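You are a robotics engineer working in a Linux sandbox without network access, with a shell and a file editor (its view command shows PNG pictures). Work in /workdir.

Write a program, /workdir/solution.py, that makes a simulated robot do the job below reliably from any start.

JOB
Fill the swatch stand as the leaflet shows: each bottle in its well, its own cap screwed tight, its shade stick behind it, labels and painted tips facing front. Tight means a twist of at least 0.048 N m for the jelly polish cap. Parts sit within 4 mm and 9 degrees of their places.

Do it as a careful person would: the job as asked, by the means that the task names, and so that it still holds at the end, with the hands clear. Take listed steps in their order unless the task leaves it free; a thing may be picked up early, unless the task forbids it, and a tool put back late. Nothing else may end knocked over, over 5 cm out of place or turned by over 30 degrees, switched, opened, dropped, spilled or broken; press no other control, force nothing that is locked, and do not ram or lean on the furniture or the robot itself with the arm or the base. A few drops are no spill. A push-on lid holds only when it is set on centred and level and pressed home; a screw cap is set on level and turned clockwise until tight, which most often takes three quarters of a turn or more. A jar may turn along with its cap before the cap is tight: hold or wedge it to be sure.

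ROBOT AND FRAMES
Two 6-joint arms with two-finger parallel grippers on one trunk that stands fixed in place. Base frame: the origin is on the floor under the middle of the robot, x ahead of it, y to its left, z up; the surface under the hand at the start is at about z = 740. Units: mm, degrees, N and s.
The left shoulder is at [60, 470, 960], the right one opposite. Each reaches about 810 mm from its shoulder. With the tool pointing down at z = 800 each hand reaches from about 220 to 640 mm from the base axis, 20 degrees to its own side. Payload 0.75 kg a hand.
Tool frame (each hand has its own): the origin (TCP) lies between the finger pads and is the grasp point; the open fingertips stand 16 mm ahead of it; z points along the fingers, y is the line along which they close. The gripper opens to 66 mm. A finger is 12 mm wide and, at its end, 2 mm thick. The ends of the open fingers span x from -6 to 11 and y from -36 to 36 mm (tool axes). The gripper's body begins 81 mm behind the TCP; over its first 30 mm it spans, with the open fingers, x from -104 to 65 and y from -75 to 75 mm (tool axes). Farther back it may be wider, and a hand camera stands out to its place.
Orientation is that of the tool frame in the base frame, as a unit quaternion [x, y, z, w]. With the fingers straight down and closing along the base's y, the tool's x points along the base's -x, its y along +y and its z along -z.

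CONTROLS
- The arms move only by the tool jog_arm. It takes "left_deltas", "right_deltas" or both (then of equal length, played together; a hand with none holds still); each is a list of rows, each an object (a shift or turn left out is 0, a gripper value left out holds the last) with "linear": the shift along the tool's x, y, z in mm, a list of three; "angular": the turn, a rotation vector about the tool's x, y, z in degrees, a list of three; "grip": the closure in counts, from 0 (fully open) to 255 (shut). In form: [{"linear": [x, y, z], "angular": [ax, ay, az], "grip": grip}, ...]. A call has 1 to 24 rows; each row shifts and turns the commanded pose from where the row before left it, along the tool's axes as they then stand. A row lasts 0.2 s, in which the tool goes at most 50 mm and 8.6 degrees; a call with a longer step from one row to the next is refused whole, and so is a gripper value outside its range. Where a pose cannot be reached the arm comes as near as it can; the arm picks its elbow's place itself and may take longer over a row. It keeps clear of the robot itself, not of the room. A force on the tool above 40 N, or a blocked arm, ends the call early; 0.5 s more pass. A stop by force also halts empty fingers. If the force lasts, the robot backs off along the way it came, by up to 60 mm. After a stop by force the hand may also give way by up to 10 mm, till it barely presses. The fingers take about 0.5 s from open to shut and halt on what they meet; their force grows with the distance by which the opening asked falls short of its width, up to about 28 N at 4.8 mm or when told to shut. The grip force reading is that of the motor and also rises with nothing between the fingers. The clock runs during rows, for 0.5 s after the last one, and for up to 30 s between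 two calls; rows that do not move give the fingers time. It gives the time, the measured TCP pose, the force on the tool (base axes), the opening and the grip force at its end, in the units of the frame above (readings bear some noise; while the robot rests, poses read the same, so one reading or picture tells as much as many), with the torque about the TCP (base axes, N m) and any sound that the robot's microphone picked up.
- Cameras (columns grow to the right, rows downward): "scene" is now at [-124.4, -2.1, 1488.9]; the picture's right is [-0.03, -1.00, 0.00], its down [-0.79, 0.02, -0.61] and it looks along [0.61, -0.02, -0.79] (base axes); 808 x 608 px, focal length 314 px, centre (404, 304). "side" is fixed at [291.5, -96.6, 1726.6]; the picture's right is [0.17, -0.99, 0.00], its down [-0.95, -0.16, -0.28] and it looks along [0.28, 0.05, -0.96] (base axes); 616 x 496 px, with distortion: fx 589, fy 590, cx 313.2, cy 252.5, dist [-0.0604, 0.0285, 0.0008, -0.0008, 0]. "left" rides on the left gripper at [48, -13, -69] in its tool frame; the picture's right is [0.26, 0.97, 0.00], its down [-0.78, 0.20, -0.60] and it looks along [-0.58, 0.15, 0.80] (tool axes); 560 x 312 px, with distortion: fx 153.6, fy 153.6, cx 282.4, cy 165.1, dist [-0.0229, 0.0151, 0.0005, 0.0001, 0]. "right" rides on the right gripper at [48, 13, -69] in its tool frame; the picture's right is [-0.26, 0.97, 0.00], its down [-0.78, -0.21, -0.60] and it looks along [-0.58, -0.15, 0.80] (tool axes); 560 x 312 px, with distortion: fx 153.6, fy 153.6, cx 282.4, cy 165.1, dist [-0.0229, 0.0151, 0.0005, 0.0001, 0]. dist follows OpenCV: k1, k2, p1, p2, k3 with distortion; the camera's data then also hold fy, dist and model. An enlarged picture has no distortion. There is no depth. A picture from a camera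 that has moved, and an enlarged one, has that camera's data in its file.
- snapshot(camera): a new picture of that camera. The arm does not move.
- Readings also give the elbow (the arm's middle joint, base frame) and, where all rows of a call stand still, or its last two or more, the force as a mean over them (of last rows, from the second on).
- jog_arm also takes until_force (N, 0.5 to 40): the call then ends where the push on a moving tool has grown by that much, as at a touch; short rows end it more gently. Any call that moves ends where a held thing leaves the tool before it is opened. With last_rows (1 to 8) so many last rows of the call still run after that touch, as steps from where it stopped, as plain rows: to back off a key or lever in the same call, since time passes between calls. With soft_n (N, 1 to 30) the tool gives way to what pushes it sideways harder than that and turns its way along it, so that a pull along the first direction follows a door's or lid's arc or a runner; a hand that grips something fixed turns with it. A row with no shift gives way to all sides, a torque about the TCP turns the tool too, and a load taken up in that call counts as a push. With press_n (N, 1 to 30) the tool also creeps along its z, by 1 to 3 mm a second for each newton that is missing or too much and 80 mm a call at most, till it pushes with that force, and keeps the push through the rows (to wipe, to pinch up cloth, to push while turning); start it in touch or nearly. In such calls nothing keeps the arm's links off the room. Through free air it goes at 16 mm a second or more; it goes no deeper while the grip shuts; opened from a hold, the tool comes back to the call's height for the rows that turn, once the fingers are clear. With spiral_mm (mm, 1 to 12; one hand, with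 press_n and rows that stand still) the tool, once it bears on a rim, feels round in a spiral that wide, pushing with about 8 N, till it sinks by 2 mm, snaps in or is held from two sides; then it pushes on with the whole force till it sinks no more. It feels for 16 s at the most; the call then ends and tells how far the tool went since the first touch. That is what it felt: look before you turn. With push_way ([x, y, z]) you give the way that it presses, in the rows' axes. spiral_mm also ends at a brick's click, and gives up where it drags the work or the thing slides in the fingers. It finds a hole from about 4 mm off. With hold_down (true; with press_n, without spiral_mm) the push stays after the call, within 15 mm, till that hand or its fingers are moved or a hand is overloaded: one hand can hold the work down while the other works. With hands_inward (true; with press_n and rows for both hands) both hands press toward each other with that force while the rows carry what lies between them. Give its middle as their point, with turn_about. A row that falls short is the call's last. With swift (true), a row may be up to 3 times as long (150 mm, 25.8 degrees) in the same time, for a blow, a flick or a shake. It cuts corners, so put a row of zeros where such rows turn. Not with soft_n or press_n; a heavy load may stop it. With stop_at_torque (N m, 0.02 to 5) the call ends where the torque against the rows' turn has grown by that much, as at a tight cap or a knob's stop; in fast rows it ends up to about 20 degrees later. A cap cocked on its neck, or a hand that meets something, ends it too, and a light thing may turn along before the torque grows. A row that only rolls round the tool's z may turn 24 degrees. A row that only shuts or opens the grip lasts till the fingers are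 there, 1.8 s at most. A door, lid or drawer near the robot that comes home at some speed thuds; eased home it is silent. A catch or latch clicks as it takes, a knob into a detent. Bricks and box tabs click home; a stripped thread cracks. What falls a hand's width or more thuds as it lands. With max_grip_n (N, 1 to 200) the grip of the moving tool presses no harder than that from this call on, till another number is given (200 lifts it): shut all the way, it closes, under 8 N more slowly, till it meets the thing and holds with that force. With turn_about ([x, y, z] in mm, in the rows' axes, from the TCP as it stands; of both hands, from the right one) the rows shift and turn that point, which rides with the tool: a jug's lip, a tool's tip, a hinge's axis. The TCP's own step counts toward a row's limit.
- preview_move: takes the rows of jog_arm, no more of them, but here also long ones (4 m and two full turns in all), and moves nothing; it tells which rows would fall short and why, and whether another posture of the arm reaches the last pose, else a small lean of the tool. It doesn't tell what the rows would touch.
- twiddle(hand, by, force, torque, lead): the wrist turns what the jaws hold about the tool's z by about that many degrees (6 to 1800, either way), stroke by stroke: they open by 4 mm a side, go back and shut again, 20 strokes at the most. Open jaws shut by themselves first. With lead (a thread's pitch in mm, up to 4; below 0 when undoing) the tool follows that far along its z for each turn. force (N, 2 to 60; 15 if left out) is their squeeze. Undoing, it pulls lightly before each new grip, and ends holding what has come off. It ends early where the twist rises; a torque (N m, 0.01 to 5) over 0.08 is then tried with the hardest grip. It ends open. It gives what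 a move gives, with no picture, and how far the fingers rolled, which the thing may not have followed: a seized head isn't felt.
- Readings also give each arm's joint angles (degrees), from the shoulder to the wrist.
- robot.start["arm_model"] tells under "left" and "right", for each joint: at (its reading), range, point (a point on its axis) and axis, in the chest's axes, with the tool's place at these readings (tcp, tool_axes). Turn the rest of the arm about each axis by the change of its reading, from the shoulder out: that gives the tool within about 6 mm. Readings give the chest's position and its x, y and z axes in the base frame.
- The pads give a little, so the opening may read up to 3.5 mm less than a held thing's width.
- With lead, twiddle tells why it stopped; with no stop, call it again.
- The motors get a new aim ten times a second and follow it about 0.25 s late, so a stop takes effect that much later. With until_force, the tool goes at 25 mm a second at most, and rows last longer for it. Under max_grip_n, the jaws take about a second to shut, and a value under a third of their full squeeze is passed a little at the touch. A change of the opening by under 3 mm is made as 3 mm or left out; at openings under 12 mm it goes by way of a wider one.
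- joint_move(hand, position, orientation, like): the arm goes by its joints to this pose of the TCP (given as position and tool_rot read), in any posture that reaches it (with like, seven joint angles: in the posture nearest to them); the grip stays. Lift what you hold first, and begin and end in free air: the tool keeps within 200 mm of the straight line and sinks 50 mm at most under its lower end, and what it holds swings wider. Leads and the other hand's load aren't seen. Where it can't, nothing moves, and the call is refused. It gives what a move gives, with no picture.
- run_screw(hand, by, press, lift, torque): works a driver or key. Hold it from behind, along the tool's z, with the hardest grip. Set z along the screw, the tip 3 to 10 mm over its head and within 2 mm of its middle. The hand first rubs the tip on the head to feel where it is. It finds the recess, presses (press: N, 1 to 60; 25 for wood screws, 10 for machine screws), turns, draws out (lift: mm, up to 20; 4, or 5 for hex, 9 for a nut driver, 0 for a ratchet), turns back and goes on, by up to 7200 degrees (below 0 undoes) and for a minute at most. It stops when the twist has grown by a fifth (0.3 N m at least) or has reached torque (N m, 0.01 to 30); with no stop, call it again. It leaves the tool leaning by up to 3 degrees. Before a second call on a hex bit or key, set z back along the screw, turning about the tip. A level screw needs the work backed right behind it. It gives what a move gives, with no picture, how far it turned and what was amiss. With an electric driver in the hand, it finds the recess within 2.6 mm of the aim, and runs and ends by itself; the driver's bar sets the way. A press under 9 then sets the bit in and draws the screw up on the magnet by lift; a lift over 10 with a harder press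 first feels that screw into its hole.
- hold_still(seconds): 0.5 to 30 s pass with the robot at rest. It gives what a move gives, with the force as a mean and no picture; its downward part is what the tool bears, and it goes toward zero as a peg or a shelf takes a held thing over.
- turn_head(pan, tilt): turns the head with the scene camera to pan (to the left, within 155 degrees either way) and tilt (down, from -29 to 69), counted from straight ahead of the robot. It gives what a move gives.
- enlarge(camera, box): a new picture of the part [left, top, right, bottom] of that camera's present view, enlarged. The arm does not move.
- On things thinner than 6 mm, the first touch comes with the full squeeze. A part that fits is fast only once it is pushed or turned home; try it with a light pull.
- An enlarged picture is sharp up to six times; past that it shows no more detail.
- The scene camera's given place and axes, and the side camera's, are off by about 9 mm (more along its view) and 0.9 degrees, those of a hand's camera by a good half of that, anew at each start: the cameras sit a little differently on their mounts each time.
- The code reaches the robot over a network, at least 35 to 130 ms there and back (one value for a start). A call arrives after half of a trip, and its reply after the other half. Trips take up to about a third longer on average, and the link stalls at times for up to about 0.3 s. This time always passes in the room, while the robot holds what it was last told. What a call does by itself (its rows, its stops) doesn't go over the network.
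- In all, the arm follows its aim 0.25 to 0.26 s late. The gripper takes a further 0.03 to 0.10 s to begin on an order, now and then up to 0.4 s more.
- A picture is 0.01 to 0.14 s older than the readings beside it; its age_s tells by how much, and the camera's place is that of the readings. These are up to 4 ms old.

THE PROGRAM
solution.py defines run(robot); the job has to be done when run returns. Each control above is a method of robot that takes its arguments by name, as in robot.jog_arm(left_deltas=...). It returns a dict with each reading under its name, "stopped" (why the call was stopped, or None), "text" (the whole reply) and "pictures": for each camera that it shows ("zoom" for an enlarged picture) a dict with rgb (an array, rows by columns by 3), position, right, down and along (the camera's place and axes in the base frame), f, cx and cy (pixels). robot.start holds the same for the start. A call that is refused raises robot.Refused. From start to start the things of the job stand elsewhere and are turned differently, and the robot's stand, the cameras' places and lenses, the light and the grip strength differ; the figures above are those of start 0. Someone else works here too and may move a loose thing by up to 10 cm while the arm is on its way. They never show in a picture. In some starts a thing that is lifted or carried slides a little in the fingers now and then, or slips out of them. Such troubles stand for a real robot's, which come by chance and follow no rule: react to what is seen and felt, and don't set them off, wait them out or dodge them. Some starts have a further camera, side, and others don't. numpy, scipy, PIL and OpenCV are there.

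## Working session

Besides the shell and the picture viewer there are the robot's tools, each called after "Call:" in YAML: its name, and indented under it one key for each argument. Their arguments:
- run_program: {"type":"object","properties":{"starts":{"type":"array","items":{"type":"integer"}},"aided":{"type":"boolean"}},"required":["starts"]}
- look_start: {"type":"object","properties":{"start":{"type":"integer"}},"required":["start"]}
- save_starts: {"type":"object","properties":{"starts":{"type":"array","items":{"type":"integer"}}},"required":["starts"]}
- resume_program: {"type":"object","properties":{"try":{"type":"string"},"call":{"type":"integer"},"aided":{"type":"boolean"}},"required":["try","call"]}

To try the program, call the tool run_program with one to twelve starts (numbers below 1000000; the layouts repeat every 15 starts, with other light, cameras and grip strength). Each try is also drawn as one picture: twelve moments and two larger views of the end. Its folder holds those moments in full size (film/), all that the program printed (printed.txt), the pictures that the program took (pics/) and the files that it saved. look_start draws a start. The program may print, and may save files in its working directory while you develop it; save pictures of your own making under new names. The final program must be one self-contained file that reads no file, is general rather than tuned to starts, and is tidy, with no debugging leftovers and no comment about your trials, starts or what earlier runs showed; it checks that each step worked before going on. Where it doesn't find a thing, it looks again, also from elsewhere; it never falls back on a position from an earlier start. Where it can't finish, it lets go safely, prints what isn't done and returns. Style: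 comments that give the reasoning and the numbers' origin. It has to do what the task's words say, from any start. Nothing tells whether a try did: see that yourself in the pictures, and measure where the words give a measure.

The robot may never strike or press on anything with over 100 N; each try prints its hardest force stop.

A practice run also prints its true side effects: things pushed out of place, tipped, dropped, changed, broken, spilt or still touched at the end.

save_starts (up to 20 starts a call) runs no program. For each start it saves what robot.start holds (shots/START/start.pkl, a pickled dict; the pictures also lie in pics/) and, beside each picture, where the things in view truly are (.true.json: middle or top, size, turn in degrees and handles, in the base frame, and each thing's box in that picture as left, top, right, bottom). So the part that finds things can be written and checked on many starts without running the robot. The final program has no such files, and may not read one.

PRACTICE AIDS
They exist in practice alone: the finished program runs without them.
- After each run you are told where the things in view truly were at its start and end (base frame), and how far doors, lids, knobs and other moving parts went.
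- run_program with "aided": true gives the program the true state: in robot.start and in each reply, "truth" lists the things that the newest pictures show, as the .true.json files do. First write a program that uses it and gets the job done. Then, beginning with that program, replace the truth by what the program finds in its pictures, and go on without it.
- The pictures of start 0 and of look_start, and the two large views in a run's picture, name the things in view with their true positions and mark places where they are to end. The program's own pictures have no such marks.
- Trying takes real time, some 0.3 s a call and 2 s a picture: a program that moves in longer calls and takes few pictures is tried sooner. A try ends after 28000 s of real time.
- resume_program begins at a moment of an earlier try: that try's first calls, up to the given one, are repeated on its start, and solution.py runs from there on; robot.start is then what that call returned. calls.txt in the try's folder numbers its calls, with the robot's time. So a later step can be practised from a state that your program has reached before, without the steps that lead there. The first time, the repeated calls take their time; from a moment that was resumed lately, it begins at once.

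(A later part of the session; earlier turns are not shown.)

```bash
cd /workdir; sed -n '300,358p' runs/016_start120/out.txt | cut -c1-200; sed -n '560,566p' runs/016_start131/calls.txt | cut -c1-300
```

```text
FIND #879 [198, 199, 200] b1:9[ 30 115  10 -99 -12   4] b2:5[-19  65   8 100   1  -1] b3:7[ 29   7  11 -97  23   3] b4:10[ -2 -27 -13  -4   0  -2] b5:10[ -2 -73 -13  -3  -1   0] b6:10[  -2 -119  -13  
FIND #887 [201, 202, 203, 204, 205, 206, 207, 208] c3:-
TAKE stick 01 Snow  #887 clock 1320 real 1603 cpu 186
 plan right tilt 54 res 19 [  84. -195.  -22.   -4.   -0.   -9.]  cpu 0.2
  see 209 #890 kit 0.90 1.1 0.78 d [1.  1.4 2.6 0.3 0.9 0.2] at [  84.3 -193.9  -21.9   -2.2   -1.2   -6.2] TRUE-est [-0.9 -0.1 -0. ] y-90.0 t4
  see 210 #897 kit 0.78 0.9 0.88 d [-1.2  2.5 -0.2 -0.8 -0.5  1.4] at [  83.5 -194.4  -20.6    0.3   -0.    -6.4] TRUE-est [ 1.7 -0.5 -1.4] y-90.0 t1
  see 211 #904 kit 0.87 1.1 0.92 d [ 0.   0.1  0.  -0.   0.1 -0. ] at [  83.5 -194.4  -20.6    0.4   -0.    -6.3] TRUE-est [ 1.6 -0.6 -1.4] y-90.0 t1
  shut 9.60 24.40
  held 212 #913 kit 0.87 0.6 0.88 d [-0.3  0.7  0.3 -0.2  1.3  0.4] at [  83.8 -193.8   12.1    0.9    0.8   -5.9] TRUE-est [ 1.9 -0.9 -2.1] y-90.0 t1
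PUT stick 01 Snow {'regrip': False} #913 clock 1377 real 1634 cpu 187
 plan right tilt 40 res 15 [-44. -50. -23. -82.  57.   0.]  cpu 0.2
  held 213 #916 kit 0.75 6.6 0.93 d [ 1.5  0.8 -1.5 -0.6  4.6 -3.7] at [-47.6 -48.9  -7.5 -80.2  59.7   1.6] TRUE-est [-2.8 -4.  -0.2] y54.0 t89
  held 214 #923 kit 0.77 1.8 0.95 d [-0.3  0.6 -0.4 -1.3 -1.5 -1.7] at [-46.  -51.7 -19.7 -81.7  57.7   0.4] TRUE-est [-3.7 -4.2  0.5] y56.0 t90
  held 215 #925 kit 0.76 1.6 0.95 d [-0.4  0.4 -0.2 -1.5 -1.1 -0.1] at [-45.5 -52.  -19.4 -81.6  57.7   0.4] TRUE-est [-4.1 -4.8  0.2] y56.0 t90
  held 216 #927 kit 0.77 2.1 0.95 d [-0.3  0.4 -0.2 -1.8 -1.5 -0.4] at [-45.9 -51.4 -15.6 -81.7  57.6   0.3] TRUE-est [-3.8 -4.4  0.5] y56.0 t90
  held 217 #930 kit 0.79 2.4 0.95 d [-0.3  0.4 -0.1 -2.1 -1.6 -0.5] at [-46.3 -52.2 -18.5 -81.5  58.    0.4] TRUE-est [-3.5 -4.8  0.3] y56.0 t90
  press [-0.1 -0.3 -0.5 -0.2 -1.4  2.2] z -23.1
  see 218 #934 kit 0.79 2.0 0.96 d [-0.6 -1.3 -0.2 -1.  -1.4  2.6] at [-45.4 -52.9 -20.7 -81.2  58.3  -2.9] TRUE-est [-4.5 -5.2 -0.9] y56.0 t90
TAKE stick 01 Snow  #935 clock 1406 real 1671 cpu 188
 plan left tilt 24 res 22 [-45. -53. -21. -81.  58.  -3.]  cpu 0.0
  see 219 #941 kit 0.72 3.1 0.95 d [-3.  -2.3  1.6  1.8 -7.   7.7] at [-43.7 -59.9 -13.  -82.5  55.7  -9.2] TRUE-est [-5.6  3.1 -5.4] y56.0 t90
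TAKE stick 01 Snow  #941 clock 1425 real 1682 cpu 188
 plan left tilt 33 res 17 [-44. -60. -13. -83.  56.  -9.]  cpu 0.0
  see 220 #943 kit 0.52 1.7 0.97 d [-0.2  0.7 -0.2 -1.1 -0.1  0.7] at [-44.7 -60.  -12.3 -82.4  56.   -8.4] TRUE-est [-4.5  3.1 -6.5] y56.0 t90
  see 221 #950 kit 0.62 2.2 0.97 d [ 0.3  1.3 -0.   0.2 -0.1 -1.5] at [-44.5 -60.1 -13.8 -82.6  56.1  -6.2] TRUE-est [-4.7  3.1 -6.1] y56.0 t90
  see 222 #956 kit 0.59 2.4 0.95 d [ 0.2  0.6  0.   0.1  0.2 -1. ] at [-44.4 -59.9 -14.9 -82.7  56.1  -5.1] TRUE-est [-4.8  2.9 -5.6] y56.0 t90
  shut 10.20 22.10
  held 223 #961 kit 0.47 2.1 0.96 d [ 0.1  0.2 -0.6  0.7 -1.7 -1.5] at [-44.9 -59.7  11.9 -82.4  56.6  -3.9] TRUE-est [-4.4  3.4 -2.9] y56.0 t90
PUT stick 01 Snow {'regrip': False} #961 clock 1448 real 1700 cpu 189
 plan left tilt 62 res 30 [ 45. 115. -18.   0.   0.   0.] final cpu 0.0
  held 224 #965 kit 0.93 2.6 0.95 d [-0.2 -0.3 -0.1  0.3 -1.8 -2.2] at [ 43.6 113.7  16.4   0.1   0.5   0.1] TRUE-est [0.8 1.8 0.6] y-91.0 t0
  held 225 #972 kit 0.90 1.7 0.95 d [ 0.  -0.6 -0.1  0.4  0.1 -1.7] at [ 44.5 115.5   1.2   0.1  -0.1   0. ] TRUE-est [ 0.9  2.6 -0.2] y-92.0 t1
  press [-0.3 -0.6 -0.4  1.4 -2.3  7.4] z 1.4
  held 226 #974 kit 0.93 1.5 0.96 d [ 0.2  0.1 -0.2  0.1  0.7 -1.5] at [ 46.3 113.4  -0.1  -0.5   0.1  -0.6] TRUE-est [0.7 1.5 0.1] y-92.0 t1
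  held 227 #982 kit 0.94 1.9 0.95 d [-0.1 -0.1 -0.1  0.4  0.  -2. ] at [ 46.1 114.7   3.6  -0.3   0.1  -0.5] TRUE-est [0.7 2.3 0.4] y-92.0 t1
  held 228 #984 kit 0.93 1.4 0.96 d [-0.  -0.1 -0.2  0.5  0.4 -1.3] at [ 45.2 115.3   2.6  -0.3   0.   -0.7] TRUE-est [0.5 1.6 0.4] y-92.0 t1
  press [-0.1 -0.6  0.1  2.  -1.   7.4] z 1.4
  held 229 #986 kit 0.95 1.9 0.98 d [ 0.1  0.2 -0.1 -0.2  0.4 -1.8] at [ 46.6 114.4  -0.5  -0.4   0.1   0. ] TRUE-est [0.3 1.6 0.5] y-91.0 t1
  held 230 #992 kit 0.86 1.6 0.98 d [-0.1  0.1 -0.1  0.1  0.2 -1.6] at [ 43.6 115.4   1.5  -0.3  -0.4  -0.4] TRUE-est [0.2 2.  0.5] y-92.0 t1
  press [-0.5 -0.8 -0.1  2.5 -2.4  7.2] z 1.2
  held 231 #994 kit 0.91 1.5 0.99 d [ 0.2  0.4 -0.1 -0.2  0.5 -1.5] at [ 46.  113.2  -0.3  -0.4   0.3  -0.2] TRUE-est [-0.2  1.6  0.3] y-92.0 t2
  held 232 #998 kit 0.92 1.6 0.90 d [ 0.1 -0.1 -0.   0.2  0.3 -1.5] at [ 45.9 114.9   2.3  -0.3   0.5   0. ] TRUE-est [-0.2  1.7  0.7] y-91.0 t2
  press [-0.2 -0.9 -0.2  3.4 -1.9  7.1] z 1.1
  held 233 #1000 kit 0.95 1.7 0.94 d [ 0.2  0.5 -0.2 -0.4  0.7 -1.7] at [ 48.6 113.8  -0.5  -0.4   0.   -0.4] TRUE-est [-0.8  1.2  0.5] y-92.0 t2
  held 234 #1008 kit 0.93 1.3 0.86 d [-0.3 -0.  -0.   0.2 -0.5 -1.3] at [ 44.5 115.9   0.6   0.2   0.5   0.1] TRUE-est [-0.1  1.6 -0.6] y-91.0 t3
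  press [-0.3 -0.8  0.   3.9 -1.5  8. ] z 2.0
  held 235 #1010 kit 0.94 1.6 0.88 d [ 0.4  0.5 -0.1 -0.6  1.  -1.6] at [ 48.  115.3   0.4  -0.4  -0.1  -0.1] TRUE-est [-0.2  1.7 -0.4] y-92.0 t3
  held 236 #1018 kit 0.93 1.4 0.86 d [ 0.2  0.2 -0.  -0.1  0.4 -1.3] at [ 44.3 115.5   1.8  -0.2  -0.5   0.3] TRUE-est [ 0.4  1.9 -0.8] y-91.0 t3
  held 237 #1023 kit 0.92 1.5 0.84 d [-0.1  0.2 -0.2 -0.2 -0.  -1.6] at [ 44.3 114.5   1.3   0.1  -0.2  -0.1] TRUE-est [ 0.1  1.7 -0.3] y-91.0 t3
  press [-0.1 -0.8 -0.2  2.6 -1.   8. ] z 2.0
  held 238 #1025 kit 0.92 1.8 0.89 d [ 0.1  0.3 -0.2 -0.4  0.5 -1.8] at [ 46.9 113.7   0.2  -0.5  -0.   -0.4] TRUE-est [-0.   2.3 -0.2] y-92.0 t3
  held 239 #1033 kit 0.88 1.3 0.87 d [-0.   0.2 -0.  -0.2  0.  -1.2] at [ 42.3 115.3   0.2   0.3   0.   -0. ] TRUE-est [ 0.9  1.6 -0.2] y-91.0 t3
  press [-0.1 -0.5 -0.3  2.  -1.5  7.8] z 1.8
  held 240 #1035 kit 0.94 1.4 0.81 d [ 0.1  0.3 -0.1 -0.7  0.4 -1.4] at [ 44.1 113.9   0.4  -0.2   0.   -0.4] TRUE-est [ 0.7  2.  -0.4] y-92.0 t3
  held 241 #1043 kit 0.93 1.5 0.88 d [-0.   0.2 -0.  -0.  -0.1 -1.5] at [ 47.  115.5   1.5   0.7  -0.   -0.1] TRUE-est [ 0.9  2.5 -0.5] y-91.0 t4
  press [-0.  -0.6 -0.2  3.1 -0.5  7.8] z 1.8
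  held 242 #1045 kit 0.95 1.8 0.85 d [ 0.   0.4 -0.1 -0.6  0.2 -1.8] at [ 49.2 114.7  -0.   -0.2  -0.   -0.3] TRUE-est [0.5 2.3 0. ] y-92.0 t4
PRINT Trying again, since stick 01 Snow does not go in.
RECOVER  #1046 clock 1549 real 1840 cpu 192
560 777.2 s jog_arm
561 778.5 s jog_arm
562 779.6 s jog_arm
563 780.9 s jog_arm
564 780.9 s enlarge
565 782.2 s jog_arm
566 783.4 s jog_arm
```

View /workdir/runs/016_start123/film.png

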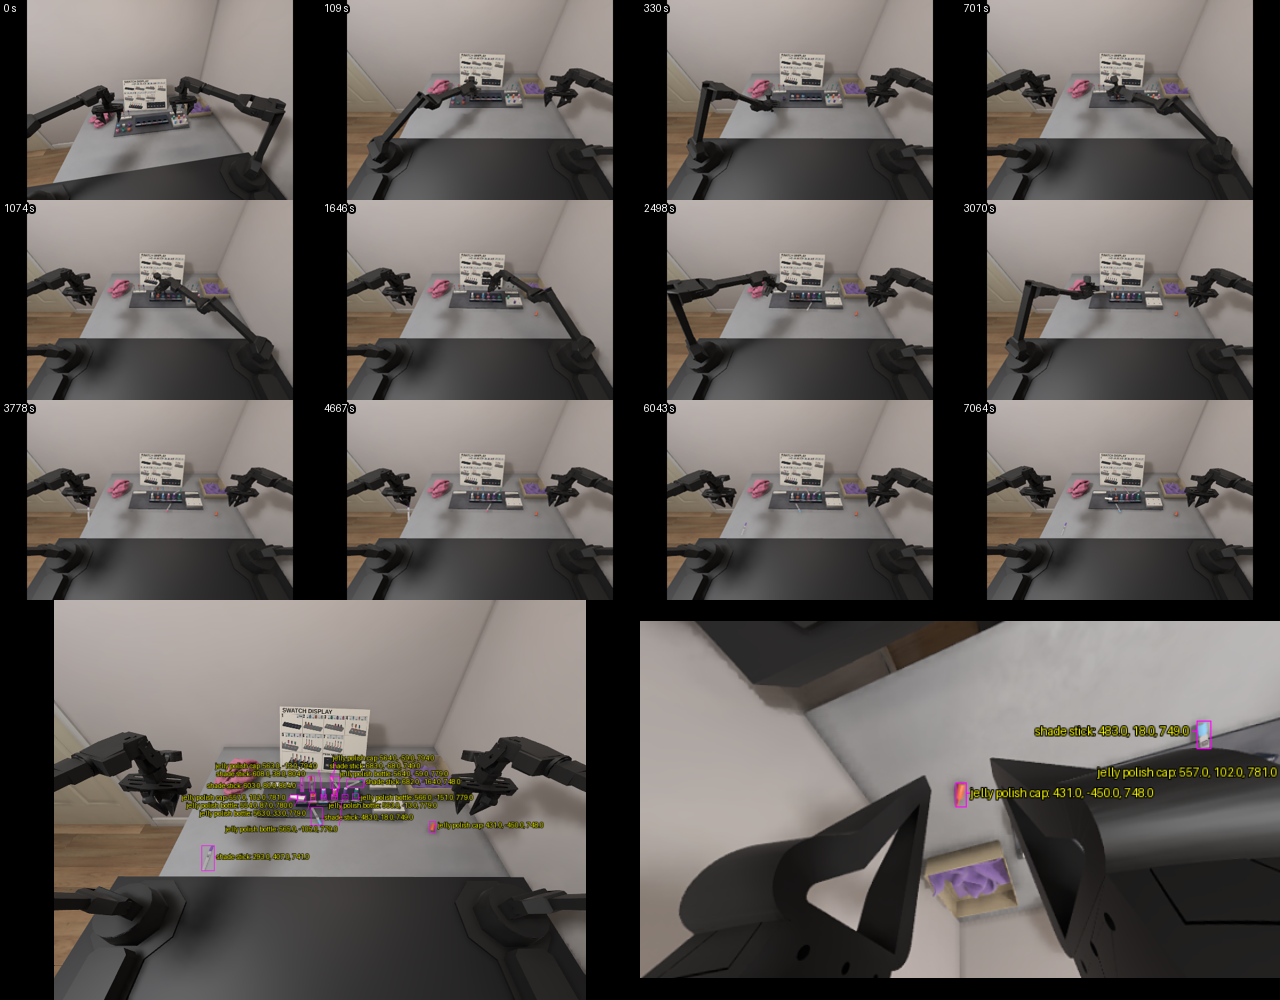

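```bash
cd /workdir; ls; wc -l src/*.py dev/*.py; cat dev/mk.sh; cat src/a_geom.py src/b_model.py
```

```text
dev
pics
runs
shots
solution.py
src
start0
   152 src/a_geom.py
   213 src/b_model.py
   221 src/c_vision.py
   214 src/d_arm.py
   336 src/e_world.py
    88 src/f_plan.py
   321 src/g_work.py
    38 dev/cal0.py
    75 dev/cal1.py
    98 dev/cal2.py
    47 dev/cal3.py
    19 dev/cal4.py
    28 dev/cal5.py
     8 dev/cmp.py
    38 dev/ctl0.py
   120 dev/devlib.py
    19 dev/dims.py
    52 dev/dims2.py
    28 dev/e1.py
    25 dev/e10.py
    19 dev/e11.py
     8 dev/e12.py
    54 dev/e2.py
    28 dev/e3.py
    17 dev/e4.py
    29 dev/e5.py
    26 dev/e6.py
     2 dev/e7.py
    14 dev/e8.py
    27 dev/e9.py
    40 dev/fake.py
    52 dev/fing.py
    42 dev/kin.py
    11 dev/lib.py
     8 dev/mkviews.py
     8 dev/mon.py
    17 dev/p1.py
    10 dev/p2.py
    27 dev/prim.py
     6 dev/s0.py
    15 dev/s1.py
    21 dev/s2.py
    33 dev/s3.py
     7 dev/s3b.py
    12 dev/s4.py
    13 dev/s5.py
    44 dev/vis0.py
    11 dev/viz.py
  2741 total
#!/bin/bash
# mk.sh [resume checkpoint]  -> dev build
cd /workdir; (echo "import os; os.environ['OMP_NUM_THREADS']=os.environ['OPENBLAS_NUM_THREADS']='1'"; cat src/[a-y]_*.py dev/devlib.py; echo "RESUME='$1'"; echo "cv2.setNumThreads(1)"; [ -n "$2" ] && cat dev/$2) > solution.py; python -c "compile(open('/workdir/solution.py').read(),'s','exec')"
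import math
from functools import cached_property
from itertools import product

import cv2
import numpy as np
from scipy.ndimage import gaussian_filter1d
from scipy.spatial import ConvexHull
from scipy.spatial.transform import Rotation

# --------------------------------------------------------------------------------------
# Poses: 4 x 4 matrices, in mm and degrees
# --------------------------------------------------------------------------------------
X, Y, Z = np.eye(3)
RAD = math.pi / 180


def turn(vector):
    """The rotation matrix of a rotation vector."""
    return cv2.Rodrigues(np.asarray(vector, float) * RAD)[0]


def turn_of(matrix):
    """The rotation vector of a rotation matrix (or of a pose)."""
    return Rotation.from_matrix(matrix[:3, :3]).as_rotvec() / RAD


def pose(rotation=np.eye(3), position=(0, 0, 0)):
    result = np.eye(4)
    result[:3, :3], result[:3, 3] = rotation, position
    return result


def shift(vector):
    return pose(position=vector)


def above(frame, height):
    return shift(height * Z) @ frame


def inverse(frame):
    return pose(frame[:3, :3].T, -frame[:3, :3].T @ frame[:3, 3])


def apply(frame, points):
    return np.asarray(points) @ frame[:3, :3].T + frame[:3, 3]


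def unit(vectors):
    return vectors / (np.linalg.norm(vectors, axis=-1, keepdims=True) + 1e-12)


def motion(twist, pivot):
    """The motion that turns about pivot by twist[:3] and then shifts by twist[3:]."""
    rotation = turn(twist[:3])
    return pose(rotation, pivot + twist[3:] - rotation @ pivot)


def twist_between(start, end, point=(0, 0, 0)):
    """Turn from one pose to another, and the shift of a point that rides with them."""
    return np.r_[turn_of(end @ inverse(start)), apply(end, point) - apply(start, point)]


def between(start, end, share):
    return motion(share * twist_between(start, end), start[:3, 3]) @ start


def repivot(old, new):
    """The matrix that turns a small twist about one pivot into the same twist about another."""
    result = np.eye(6)
    result[3:, :3] = np.cross(np.eye(3), new - old).T * RAD
    return result


def spread(turns, shifts, axes=np.eye(3)):
    """The covariance of a twist, from standard deviations about and along the given axes."""
    both = np.kron(np.eye(2), axes)
    return both @ np.diag(np.r_[turns * np.ones(3), shifts * np.ones(3)] ** 2) @ both.T


def hand_pose(position, yaw=0, tilt=0):
    """Fingers down, swung forward by tilt, then turned about the vertical by yaw."""
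    return pose(turn(yaw * Z) @ turn((180 - tilt) * Y), position)


# --------------------------------------------------------------------------------------
# Shapes: everything is made of convex solids
# --------------------------------------------------------------------------------------
class Solid:
    """A convex solid, with its planes and with marks along its edges.

    step is the way in which the colour changes from the solid to what lies beside it in a
    picture (zero where that isn't known).
    """

    def __init__(self, corners, step=(0, 0, 0), spacing=1.5):
        self.corners = np.array(corners, float)
        self.step = unit(np.array(step, float))
        hull = ConvexHull(self.corners)
        self.planes = np.unique(hull.equations.round(4), axis=0)
        self.middle = (self.corners.min(0) + self.corners.max(0)) / 2
        self.radius = np.linalg.norm(self.corners - self.middle, axis=1).max()
        marks, left_over = [], spacing / 2
        for face, others in enumerate(hull.neighbors):
            for k, other in enumerate(others):
                normals = hull.equations[[face, other], :3]
                if other > face and normals[0] @ normals[1] < 0.9999:
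                    a, b = self.corners[np.delete(hull.simplices[face], k)]
                    length = np.linalg.norm(b - a)
                    marks += [[a + (b - a) * s / length, (b - a) / length, *normals]
                              for s in np.arange(left_over, length, spacing)]
                    left_over = (left_over - length) % spacing
        self.marks = np.array(marks)    # point, direction and the two faces' normals
        self.points = np.vstack([self.corners, self.marks[::math.ceil(4 / spacing), 0]])

    def outline(self, eye):
        """The marks that lie on the outline as seen from eye: point, direction, outward."""
        facing = ((self.marks[:, :1] - eye) * self.marks[:, 2:]).sum(2)
        marks = self.marks[facing[:, 0] * facing[:, 1] < 0]
        return np.stack([marks[:, 0], marks[:, 1], unit(marks[:, 2] + marks[:, 3]),
                         np.tile(self.step, (len(marks), 1))], 1)

    def distance(self, points):
        """How far the points lie outside (never more than the true distance)."""
        return (points @ self.planes[:, :3].T + self.planes[:, 3]).max(-1)

    def hides(self, eye, points, reach=1.0):
        """Whether the sight lines to the points, lengthened by reach, cut the solid."""
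        near = self.planes[:, :3] @ eye + self.planes[:, 3] + 0.1
        rate = (points - eye) @ self.planes[:, :3].T
        rate[abs(rate) < 1e-9] = 1e-9
        crossing = -near / rate
        return (np.where(rate < 0, crossing, 0).max(1).clip(0)
                < np.where(rate > 0, crossing, reach).min(1).clip(None, reach))


def box(xs, ys, zs, **more):
    return Solid([(x, y, z) for x in xs for y in ys for z in zs], **more)


def ring(radius, z, sides=24):
    angles = np.arange(sides) * 2 * math.pi / sides
    return np.c_[radius * np.cos(angles), radius * np.sin(angles), np.full(sides, z)]


def rounded(half_x, half_y, radius, z):
    """The corners of a level rectangle with rounded corners."""
    angles = np.linspace(0, math.pi / 2, 4)
    return np.array([(sx * (half_x - radius + radius * math.cos(a)),
                      sy * (half_y - radius + radius * math.sin(a)), z)
                     for sx in (1, -1) for sy in (1, -1) for a in angles])


# --------------------------------------------------------------------------------------
# The kit, measured in enlarged pictures. All work is done in the kit's frame: its origin is
# the middle of the row of wells on the stand's top, x points to the back, y to the left.
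# --------------------------------------------------------------------------------------
NAMES = ('01 Snow', '02 Coral', '03 Ice', '04 Blush', '05 Dusk', '06 Reef')
COLOURS = np.array([(235, 232, 228), (225, 100, 45), (115, 170, 220),
                    (220, 115, 160), (115, 60, 175), (25, 140, 120)], float)
# The colours less their grey. Beside a coloured part its hue fades; beside a white one any
# edge counts.
HUES = unit(COLOURS - COLOURS.mean(1, keepdims=True)) * (np.arange(6) > 0)[:, None]
LIGHTER, DARKER = np.ones(3), -np.ones(3)
HERE = np.eye(4)
MAT_Z, TABLE_Z, RACK_Z = -24.0, -32.0, 5.7
WELLS = [np.array([0, 46 * (2.5 - i), 0]) for i in range(6)]
SLOTS = [well + 44.7 * X for well in WELLS]
TABLE = box((-400, 400), (-900, 900), (TABLE_Z - 50, TABLE_Z), spacing=500)
MAT = box((-95, 124.7), (-309.7, 309.7), (TABLE_Z, MAT_Z), step=LIGHTER, spacing=6)
STAND = box((-30.4, 60.85), (-141.8, 141.8), (MAT_Z, 0), spacing=4)
RACK = box((-78, 7.9), (-298.2, -172.4), (MAT_Z, RACK_Z), step=DARKER, spacing=4)
HOLDERS = [box((74.8, 96.6), (s * 178.4, s * 298), (MAT_Z, -5.2), step=DARKER, spacing=4)
           for s in (1, -1)]
FURNITURE = [TABLE, MAT, STAND, RACK] + HOLDERS
LEAFLET = box((145, 400), (-450, 450), (TABLE_Z, 330), spacing=500)     # it stands somewhere in here
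PLATFORM = box((-300, 230), (-700, 700), (600, 850), spacing=500)       # the robot's, in the base frame


def patch(middle, half_x, half_y, step, spacing):
    """A flat rectangle on the stand's top."""
    return box(middle[0] + np.array([-half_x, half_x]), middle[1] + np.array([-half_y, half_y]),
               (0, 0.02), step=step, spacing=spacing)


BARS = [patch(well - 26.2 * X, 1.75, 18.95, (50, 60, 80) - colour, 3)
        for well, colour in zip(WELLS, COLOURS)]
LANDMARKS = (FURNITURE[1:] + BARS + [patch(well, 8.7, 11.75, LIGHTER, 3) for well in WELLS]
             + [patch(slot, 1.65, 5.75, LIGHTER, 2.5) for slot in SLOTS])


def level_at(point):
    """The height of what bears a thing that is put down over a point."""
    tops = [solid.corners[:, 2].max() for solid in FURNITURE
            if solid.distance(np.r_[point[:2], solid.middle[2]]) < 0]
    return max(tops, default=TABLE_Z)


def grid(xs, ys, zs):
    return np.array([(x, y, z) for x in xs for y in ys for z in zs], float)


# --------------------------------------------------------------------------------------
# The hand, in the tool's frame
# --------------------------------------------------------------------------------------
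def finger(side, sections, **more):
    """A finger of the shut hand, from cross-sections (z, x from, x to, y from, y to)."""
    return Solid([(x, side * y, z) for z, x0, x1, y0, y1 in sections
                  for x in (x0, x1) for y in (y0, y1)], **more)


# The fingers are wedges that lean inward, so they pinch with their ends.
WEDGE = ((16, -0.3, 9.7, -0.1, 1.55), (-20, -14.1, 15.9, 3.5, 17.6))
PINCH = np.array([4.7, 0, 16])      # the middle between their ends
FINGER_ENDS = {side: finger(side, WEDGE, step=LIGHTER, spacing=1) for side in (1, -1)}
FINGER_ROOTS = {side: finger(side, (WEDGE[1], (-45, -25, 30, 4, 26), (-81, -30, 32, 4, 26)), spacing=6)
                for side in (1, -1)}
PALM = [box((-30, 30), (-75, 75), (-160, -81), spacing=12),      # rail and motor
        box((34, 65), (-27, 27), (-100, -62), spacing=6),        # camera
        box((-104, -30), (-30, 30), (-150, -81), spacing=12)]    # bracket


def finger_solids(frame, opening, *sets):
    return [(fingers[side], frame @ shift(side * opening / 2 * Y)) for fingers in sets for side in (1, -1)]


def hand_solids(frame, opening):
    return finger_solids(frame, opening, FINGER_ENDS, FINGER_ROOTS) + [(solid, frame) for solid in PALM]


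def grasp_of(height, yaw, tilt, depth=2):
    """The tool's pose in a part's frame with the fingers' ends depth mm past the part's axis."""
    return hand_pose(height * Z, yaw, tilt) @ shift(depth * Z - PINCH)


# --------------------------------------------------------------------------------------
# The parts. A part's z runs up its axis and its front faces -x.
# --------------------------------------------------------------------------------------
class Part:
    """What each kind of part tells of itself:

    solids    its shape
    painted   the middle of its coloured body
    printed   points on its number, and the way in which that faces
    rests     the turns in which it can lie or stand on a level top, the usual one first
    seats     the holes in which it may stand; goal is the one where it belongs
    grasps    (the tool's pose in its frame, its width there, a cost, whether it may be set
              into its goal so); with a positive tilt the camera is on the side of its foot
    entries   (a point of it, the height of the mouth that this has to enter at its goal)
    stages    (pose, cost) of places where it can be put down for a new grip
    lift      how far it has to rise to be well clear of a seat
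    """
    spins = [HERE]      # turns that leave it as it is

    def __init__(self, shade):
        self.shade, self.name = shade, f'{type(self).__name__.lower()} {NAMES[shade]}'
        self.place = None       # its pose in the kit's frame or, when held, in the tool's
        self.holder = None
        self.doubt = None       # of its pose in the hand, about the pinch
        self.final_grip = False

    @property
    def pose(self):
        return self.holder.tool @ self.place if self.holder else self.place

    @property
    def painted_solids(self):
        return self.solids

    def resting(self, rotation, point, over, level):
        """Its pose when it rests on a level top with a point of it over a place."""
        lowest = min((solid.corners @ rotation[2]).min() for solid in self.solids)
        return pose(rotation, np.r_[over[:2] - (rotation @ point)[:2], level - lowest])

    def is_at(self, seat):
        """Whether it stands in a seat. There it can't be more than a little out of true."""
        if self.place is None or self.holder:
            return False
        miss = inverse(seat) @ self.place
        askew = np.linalg.norm(turn_of(miss)) if len(self.spins) == 1 else math.acos(min(miss[2, 2], 1)) / RAD
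        return askew < 12 and np.linalg.norm(miss[:3, 3] * (1, 1, 0.6)) < 3.5


class Bottle(Part):
    """Body and neck; the origin is under its foot."""
    painted, lift = 18 * Z, 28
    printed = grid([-8], np.arange(-5, 5.1, 0.5), np.arange(16, 26.1, 0.5)), -X
    rests = [np.eye(3), turn(90 * Y), turn(-90 * Y), turn(90 * X), turn(-90 * X)]
    grasps = [(grasp_of(21, yaw, tilt), 16 if yaw % 180 else 22, yaw % 180 / 60 + abs(tilt - 36) / 60,
               yaw == 0 and 20 <= tilt <= 60)
              for yaw in (0, 90, 180, 270)
              for tilt in (-90, -70, -55, -25, 0, 12, 20, 28, 36, 44, 52, 60, 75, 90, 110)]
    entries = [(0 * Z, 0)]

    def __init__(self, shade):
        super().__init__(shade)
        levels = ((2.2, 0), (0.7, 0.9), (0, 2.6), (0, 28.3), (0.8, 30.1), (2.6, 30.9))
        body = [rounded(8 - inset, 11.1 - inset, 3.9 - 0.7 * inset, z) for inset, z in levels]
        self.solids = [Solid(np.vstack(corners), -HUES[shade])
                       for corners in (body, [ring(5.15, 30.5), ring(5.15, 39.8)])]
        self.goal = shift(WELLS[shade] - 13 * Z)
        self.seats = [self.goal]

    def stages(self, middle):
        return [(pose(turn(yaw * Z), (x, middle + y, z)), cost)
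                for x, z, cost in ((-66, MAT_Z, 0), (-130, TABLE_Z, 0.6), (-180, TABLE_Z, 1))
                for y in (-120, -60, -30, 0, 30, 60, 120) for yaw in range(0, 360, 15)]


class Cap(Part):
    """Body and brush; the origin is the middle of its rim."""
    painted, lift = 15 * Z, 36
    printed = grid(np.arange(-4, 4.1, 0.5), np.arange(-4, 4.1, 0.5), [34.3]), Z
    rests = [turn(90 * Y), turn(180 * Y)]
    spins = [pose(turn(angle * Z)) for angle in range(0, 360, 15)]
    grasps = [(grasp_of(21, 0, tilt), 16.4, abs(tilt - 32) / 60, 12 <= tilt <= 65)
              for tilt in (-90, -70, -55, 0, 12, 20, 28, 36, 44, 52, 58, 65, 75, 90, 110, 130)]
    entries = [(-24 * Z, 27), (0 * Z, 27)]

    def __init__(self, shade):
        super().__init__(shade)
        self.solids = [Solid(np.vstack(corners), -HUES[shade]) for corners in (
            [ring(8.2, 0), ring(8.2, 33.7), ring(7.6, 34.3)], [ring(1.5, 0.4, 8), ring(1.5, -24, 8)])]
        self.goal = shift(WELLS[shade] + 20 * Z)        # set on, its rim is at 22; tight, at 18
        self.seats = [self.goal] + [shift(hole) for hole in grid((-60.5, -10.5), (-190, -235, -280), [RACK_Z])]
        self.tight = False

    def stages(self, middle):
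        """It can only be laid on its side, where it may roll, so these are dear."""
        return [(self.resting(turn(yaw * Z) @ self.rests[0], self.painted, np.array([-170, middle + y]), TABLE_Z), 4)
                for y in (-150, 0, 150) for yaw in range(0, 360, 30)]


class Stick(Part):
    """A clear blade and the two halves of an arched, painted tip; the origin is under its foot."""
    painted, lift = 88 * Z, 32
    printed = grid([-0.7], np.arange(-4, 4.1, 0.4), np.arange(51, 63.1, 0.4)), -X
    rests = [turn(90 * Y), turn(-90 * Y)]
    grasps = [(grasp_of(87, 0, tilt, 3), 11, abs(tilt - 40) / 40, tilt <= 68)
              for tilt in (28, 36, 44, 50, 56, 62, 68, 75)]
    entries = [(0 * Z, 0)]

    def __init__(self, shade):
        super().__init__(shade)
        blade = [(x, side * y, z) for x in (-0.7, 0.7) for side in (1, -1)
                 for y, z in ((3.7, 0), (5.15, 1.6), (5.15, 73.5), (2.5, 78))]
        arch = ((-1.5, -0.3, 76.3), (-1.2, 2, 76.6), (-0.1, 4.2, 77.8), (0.9, 5.4, 79.7))
        halves = [[(x + d, side * y, z) for x, y, low in arch for d in (0, 0.5) for z in (low, 100.5)]
                  for side in (1, -1)]
        self.solids = [Solid(blade)] + [Solid(half, -HUES[shade], 1) for half in halves]
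        self.goal = shift(SLOTS[shade] - 18 * Z)
        # In the holders the sticks lean forward by their play.
        self.seats = [self.goal] + [pose(turn(-2.3 * Y), (84.3, side * y, -22))
                                    for side in (1, -1) for y in (195, 238, 281)]

    @property
    def painted_solids(self):
        return self.solids[1:]

    def stages(self, middle):
        """It is laid face up on the mat with its tip over the front edge, where the fingers
        can reach round the tip. Its middle stays 12 mm inside of that edge."""
        return [(pose(turn(yaw * Z) @ self.rests[0], (-95, middle + y, MAT_Z + 0.7)) @ shift(-62 * Z), 0)
                for y in range(-60, 61, 15) for yaw in (145, 155, 165, 195, 205, 215)]
```

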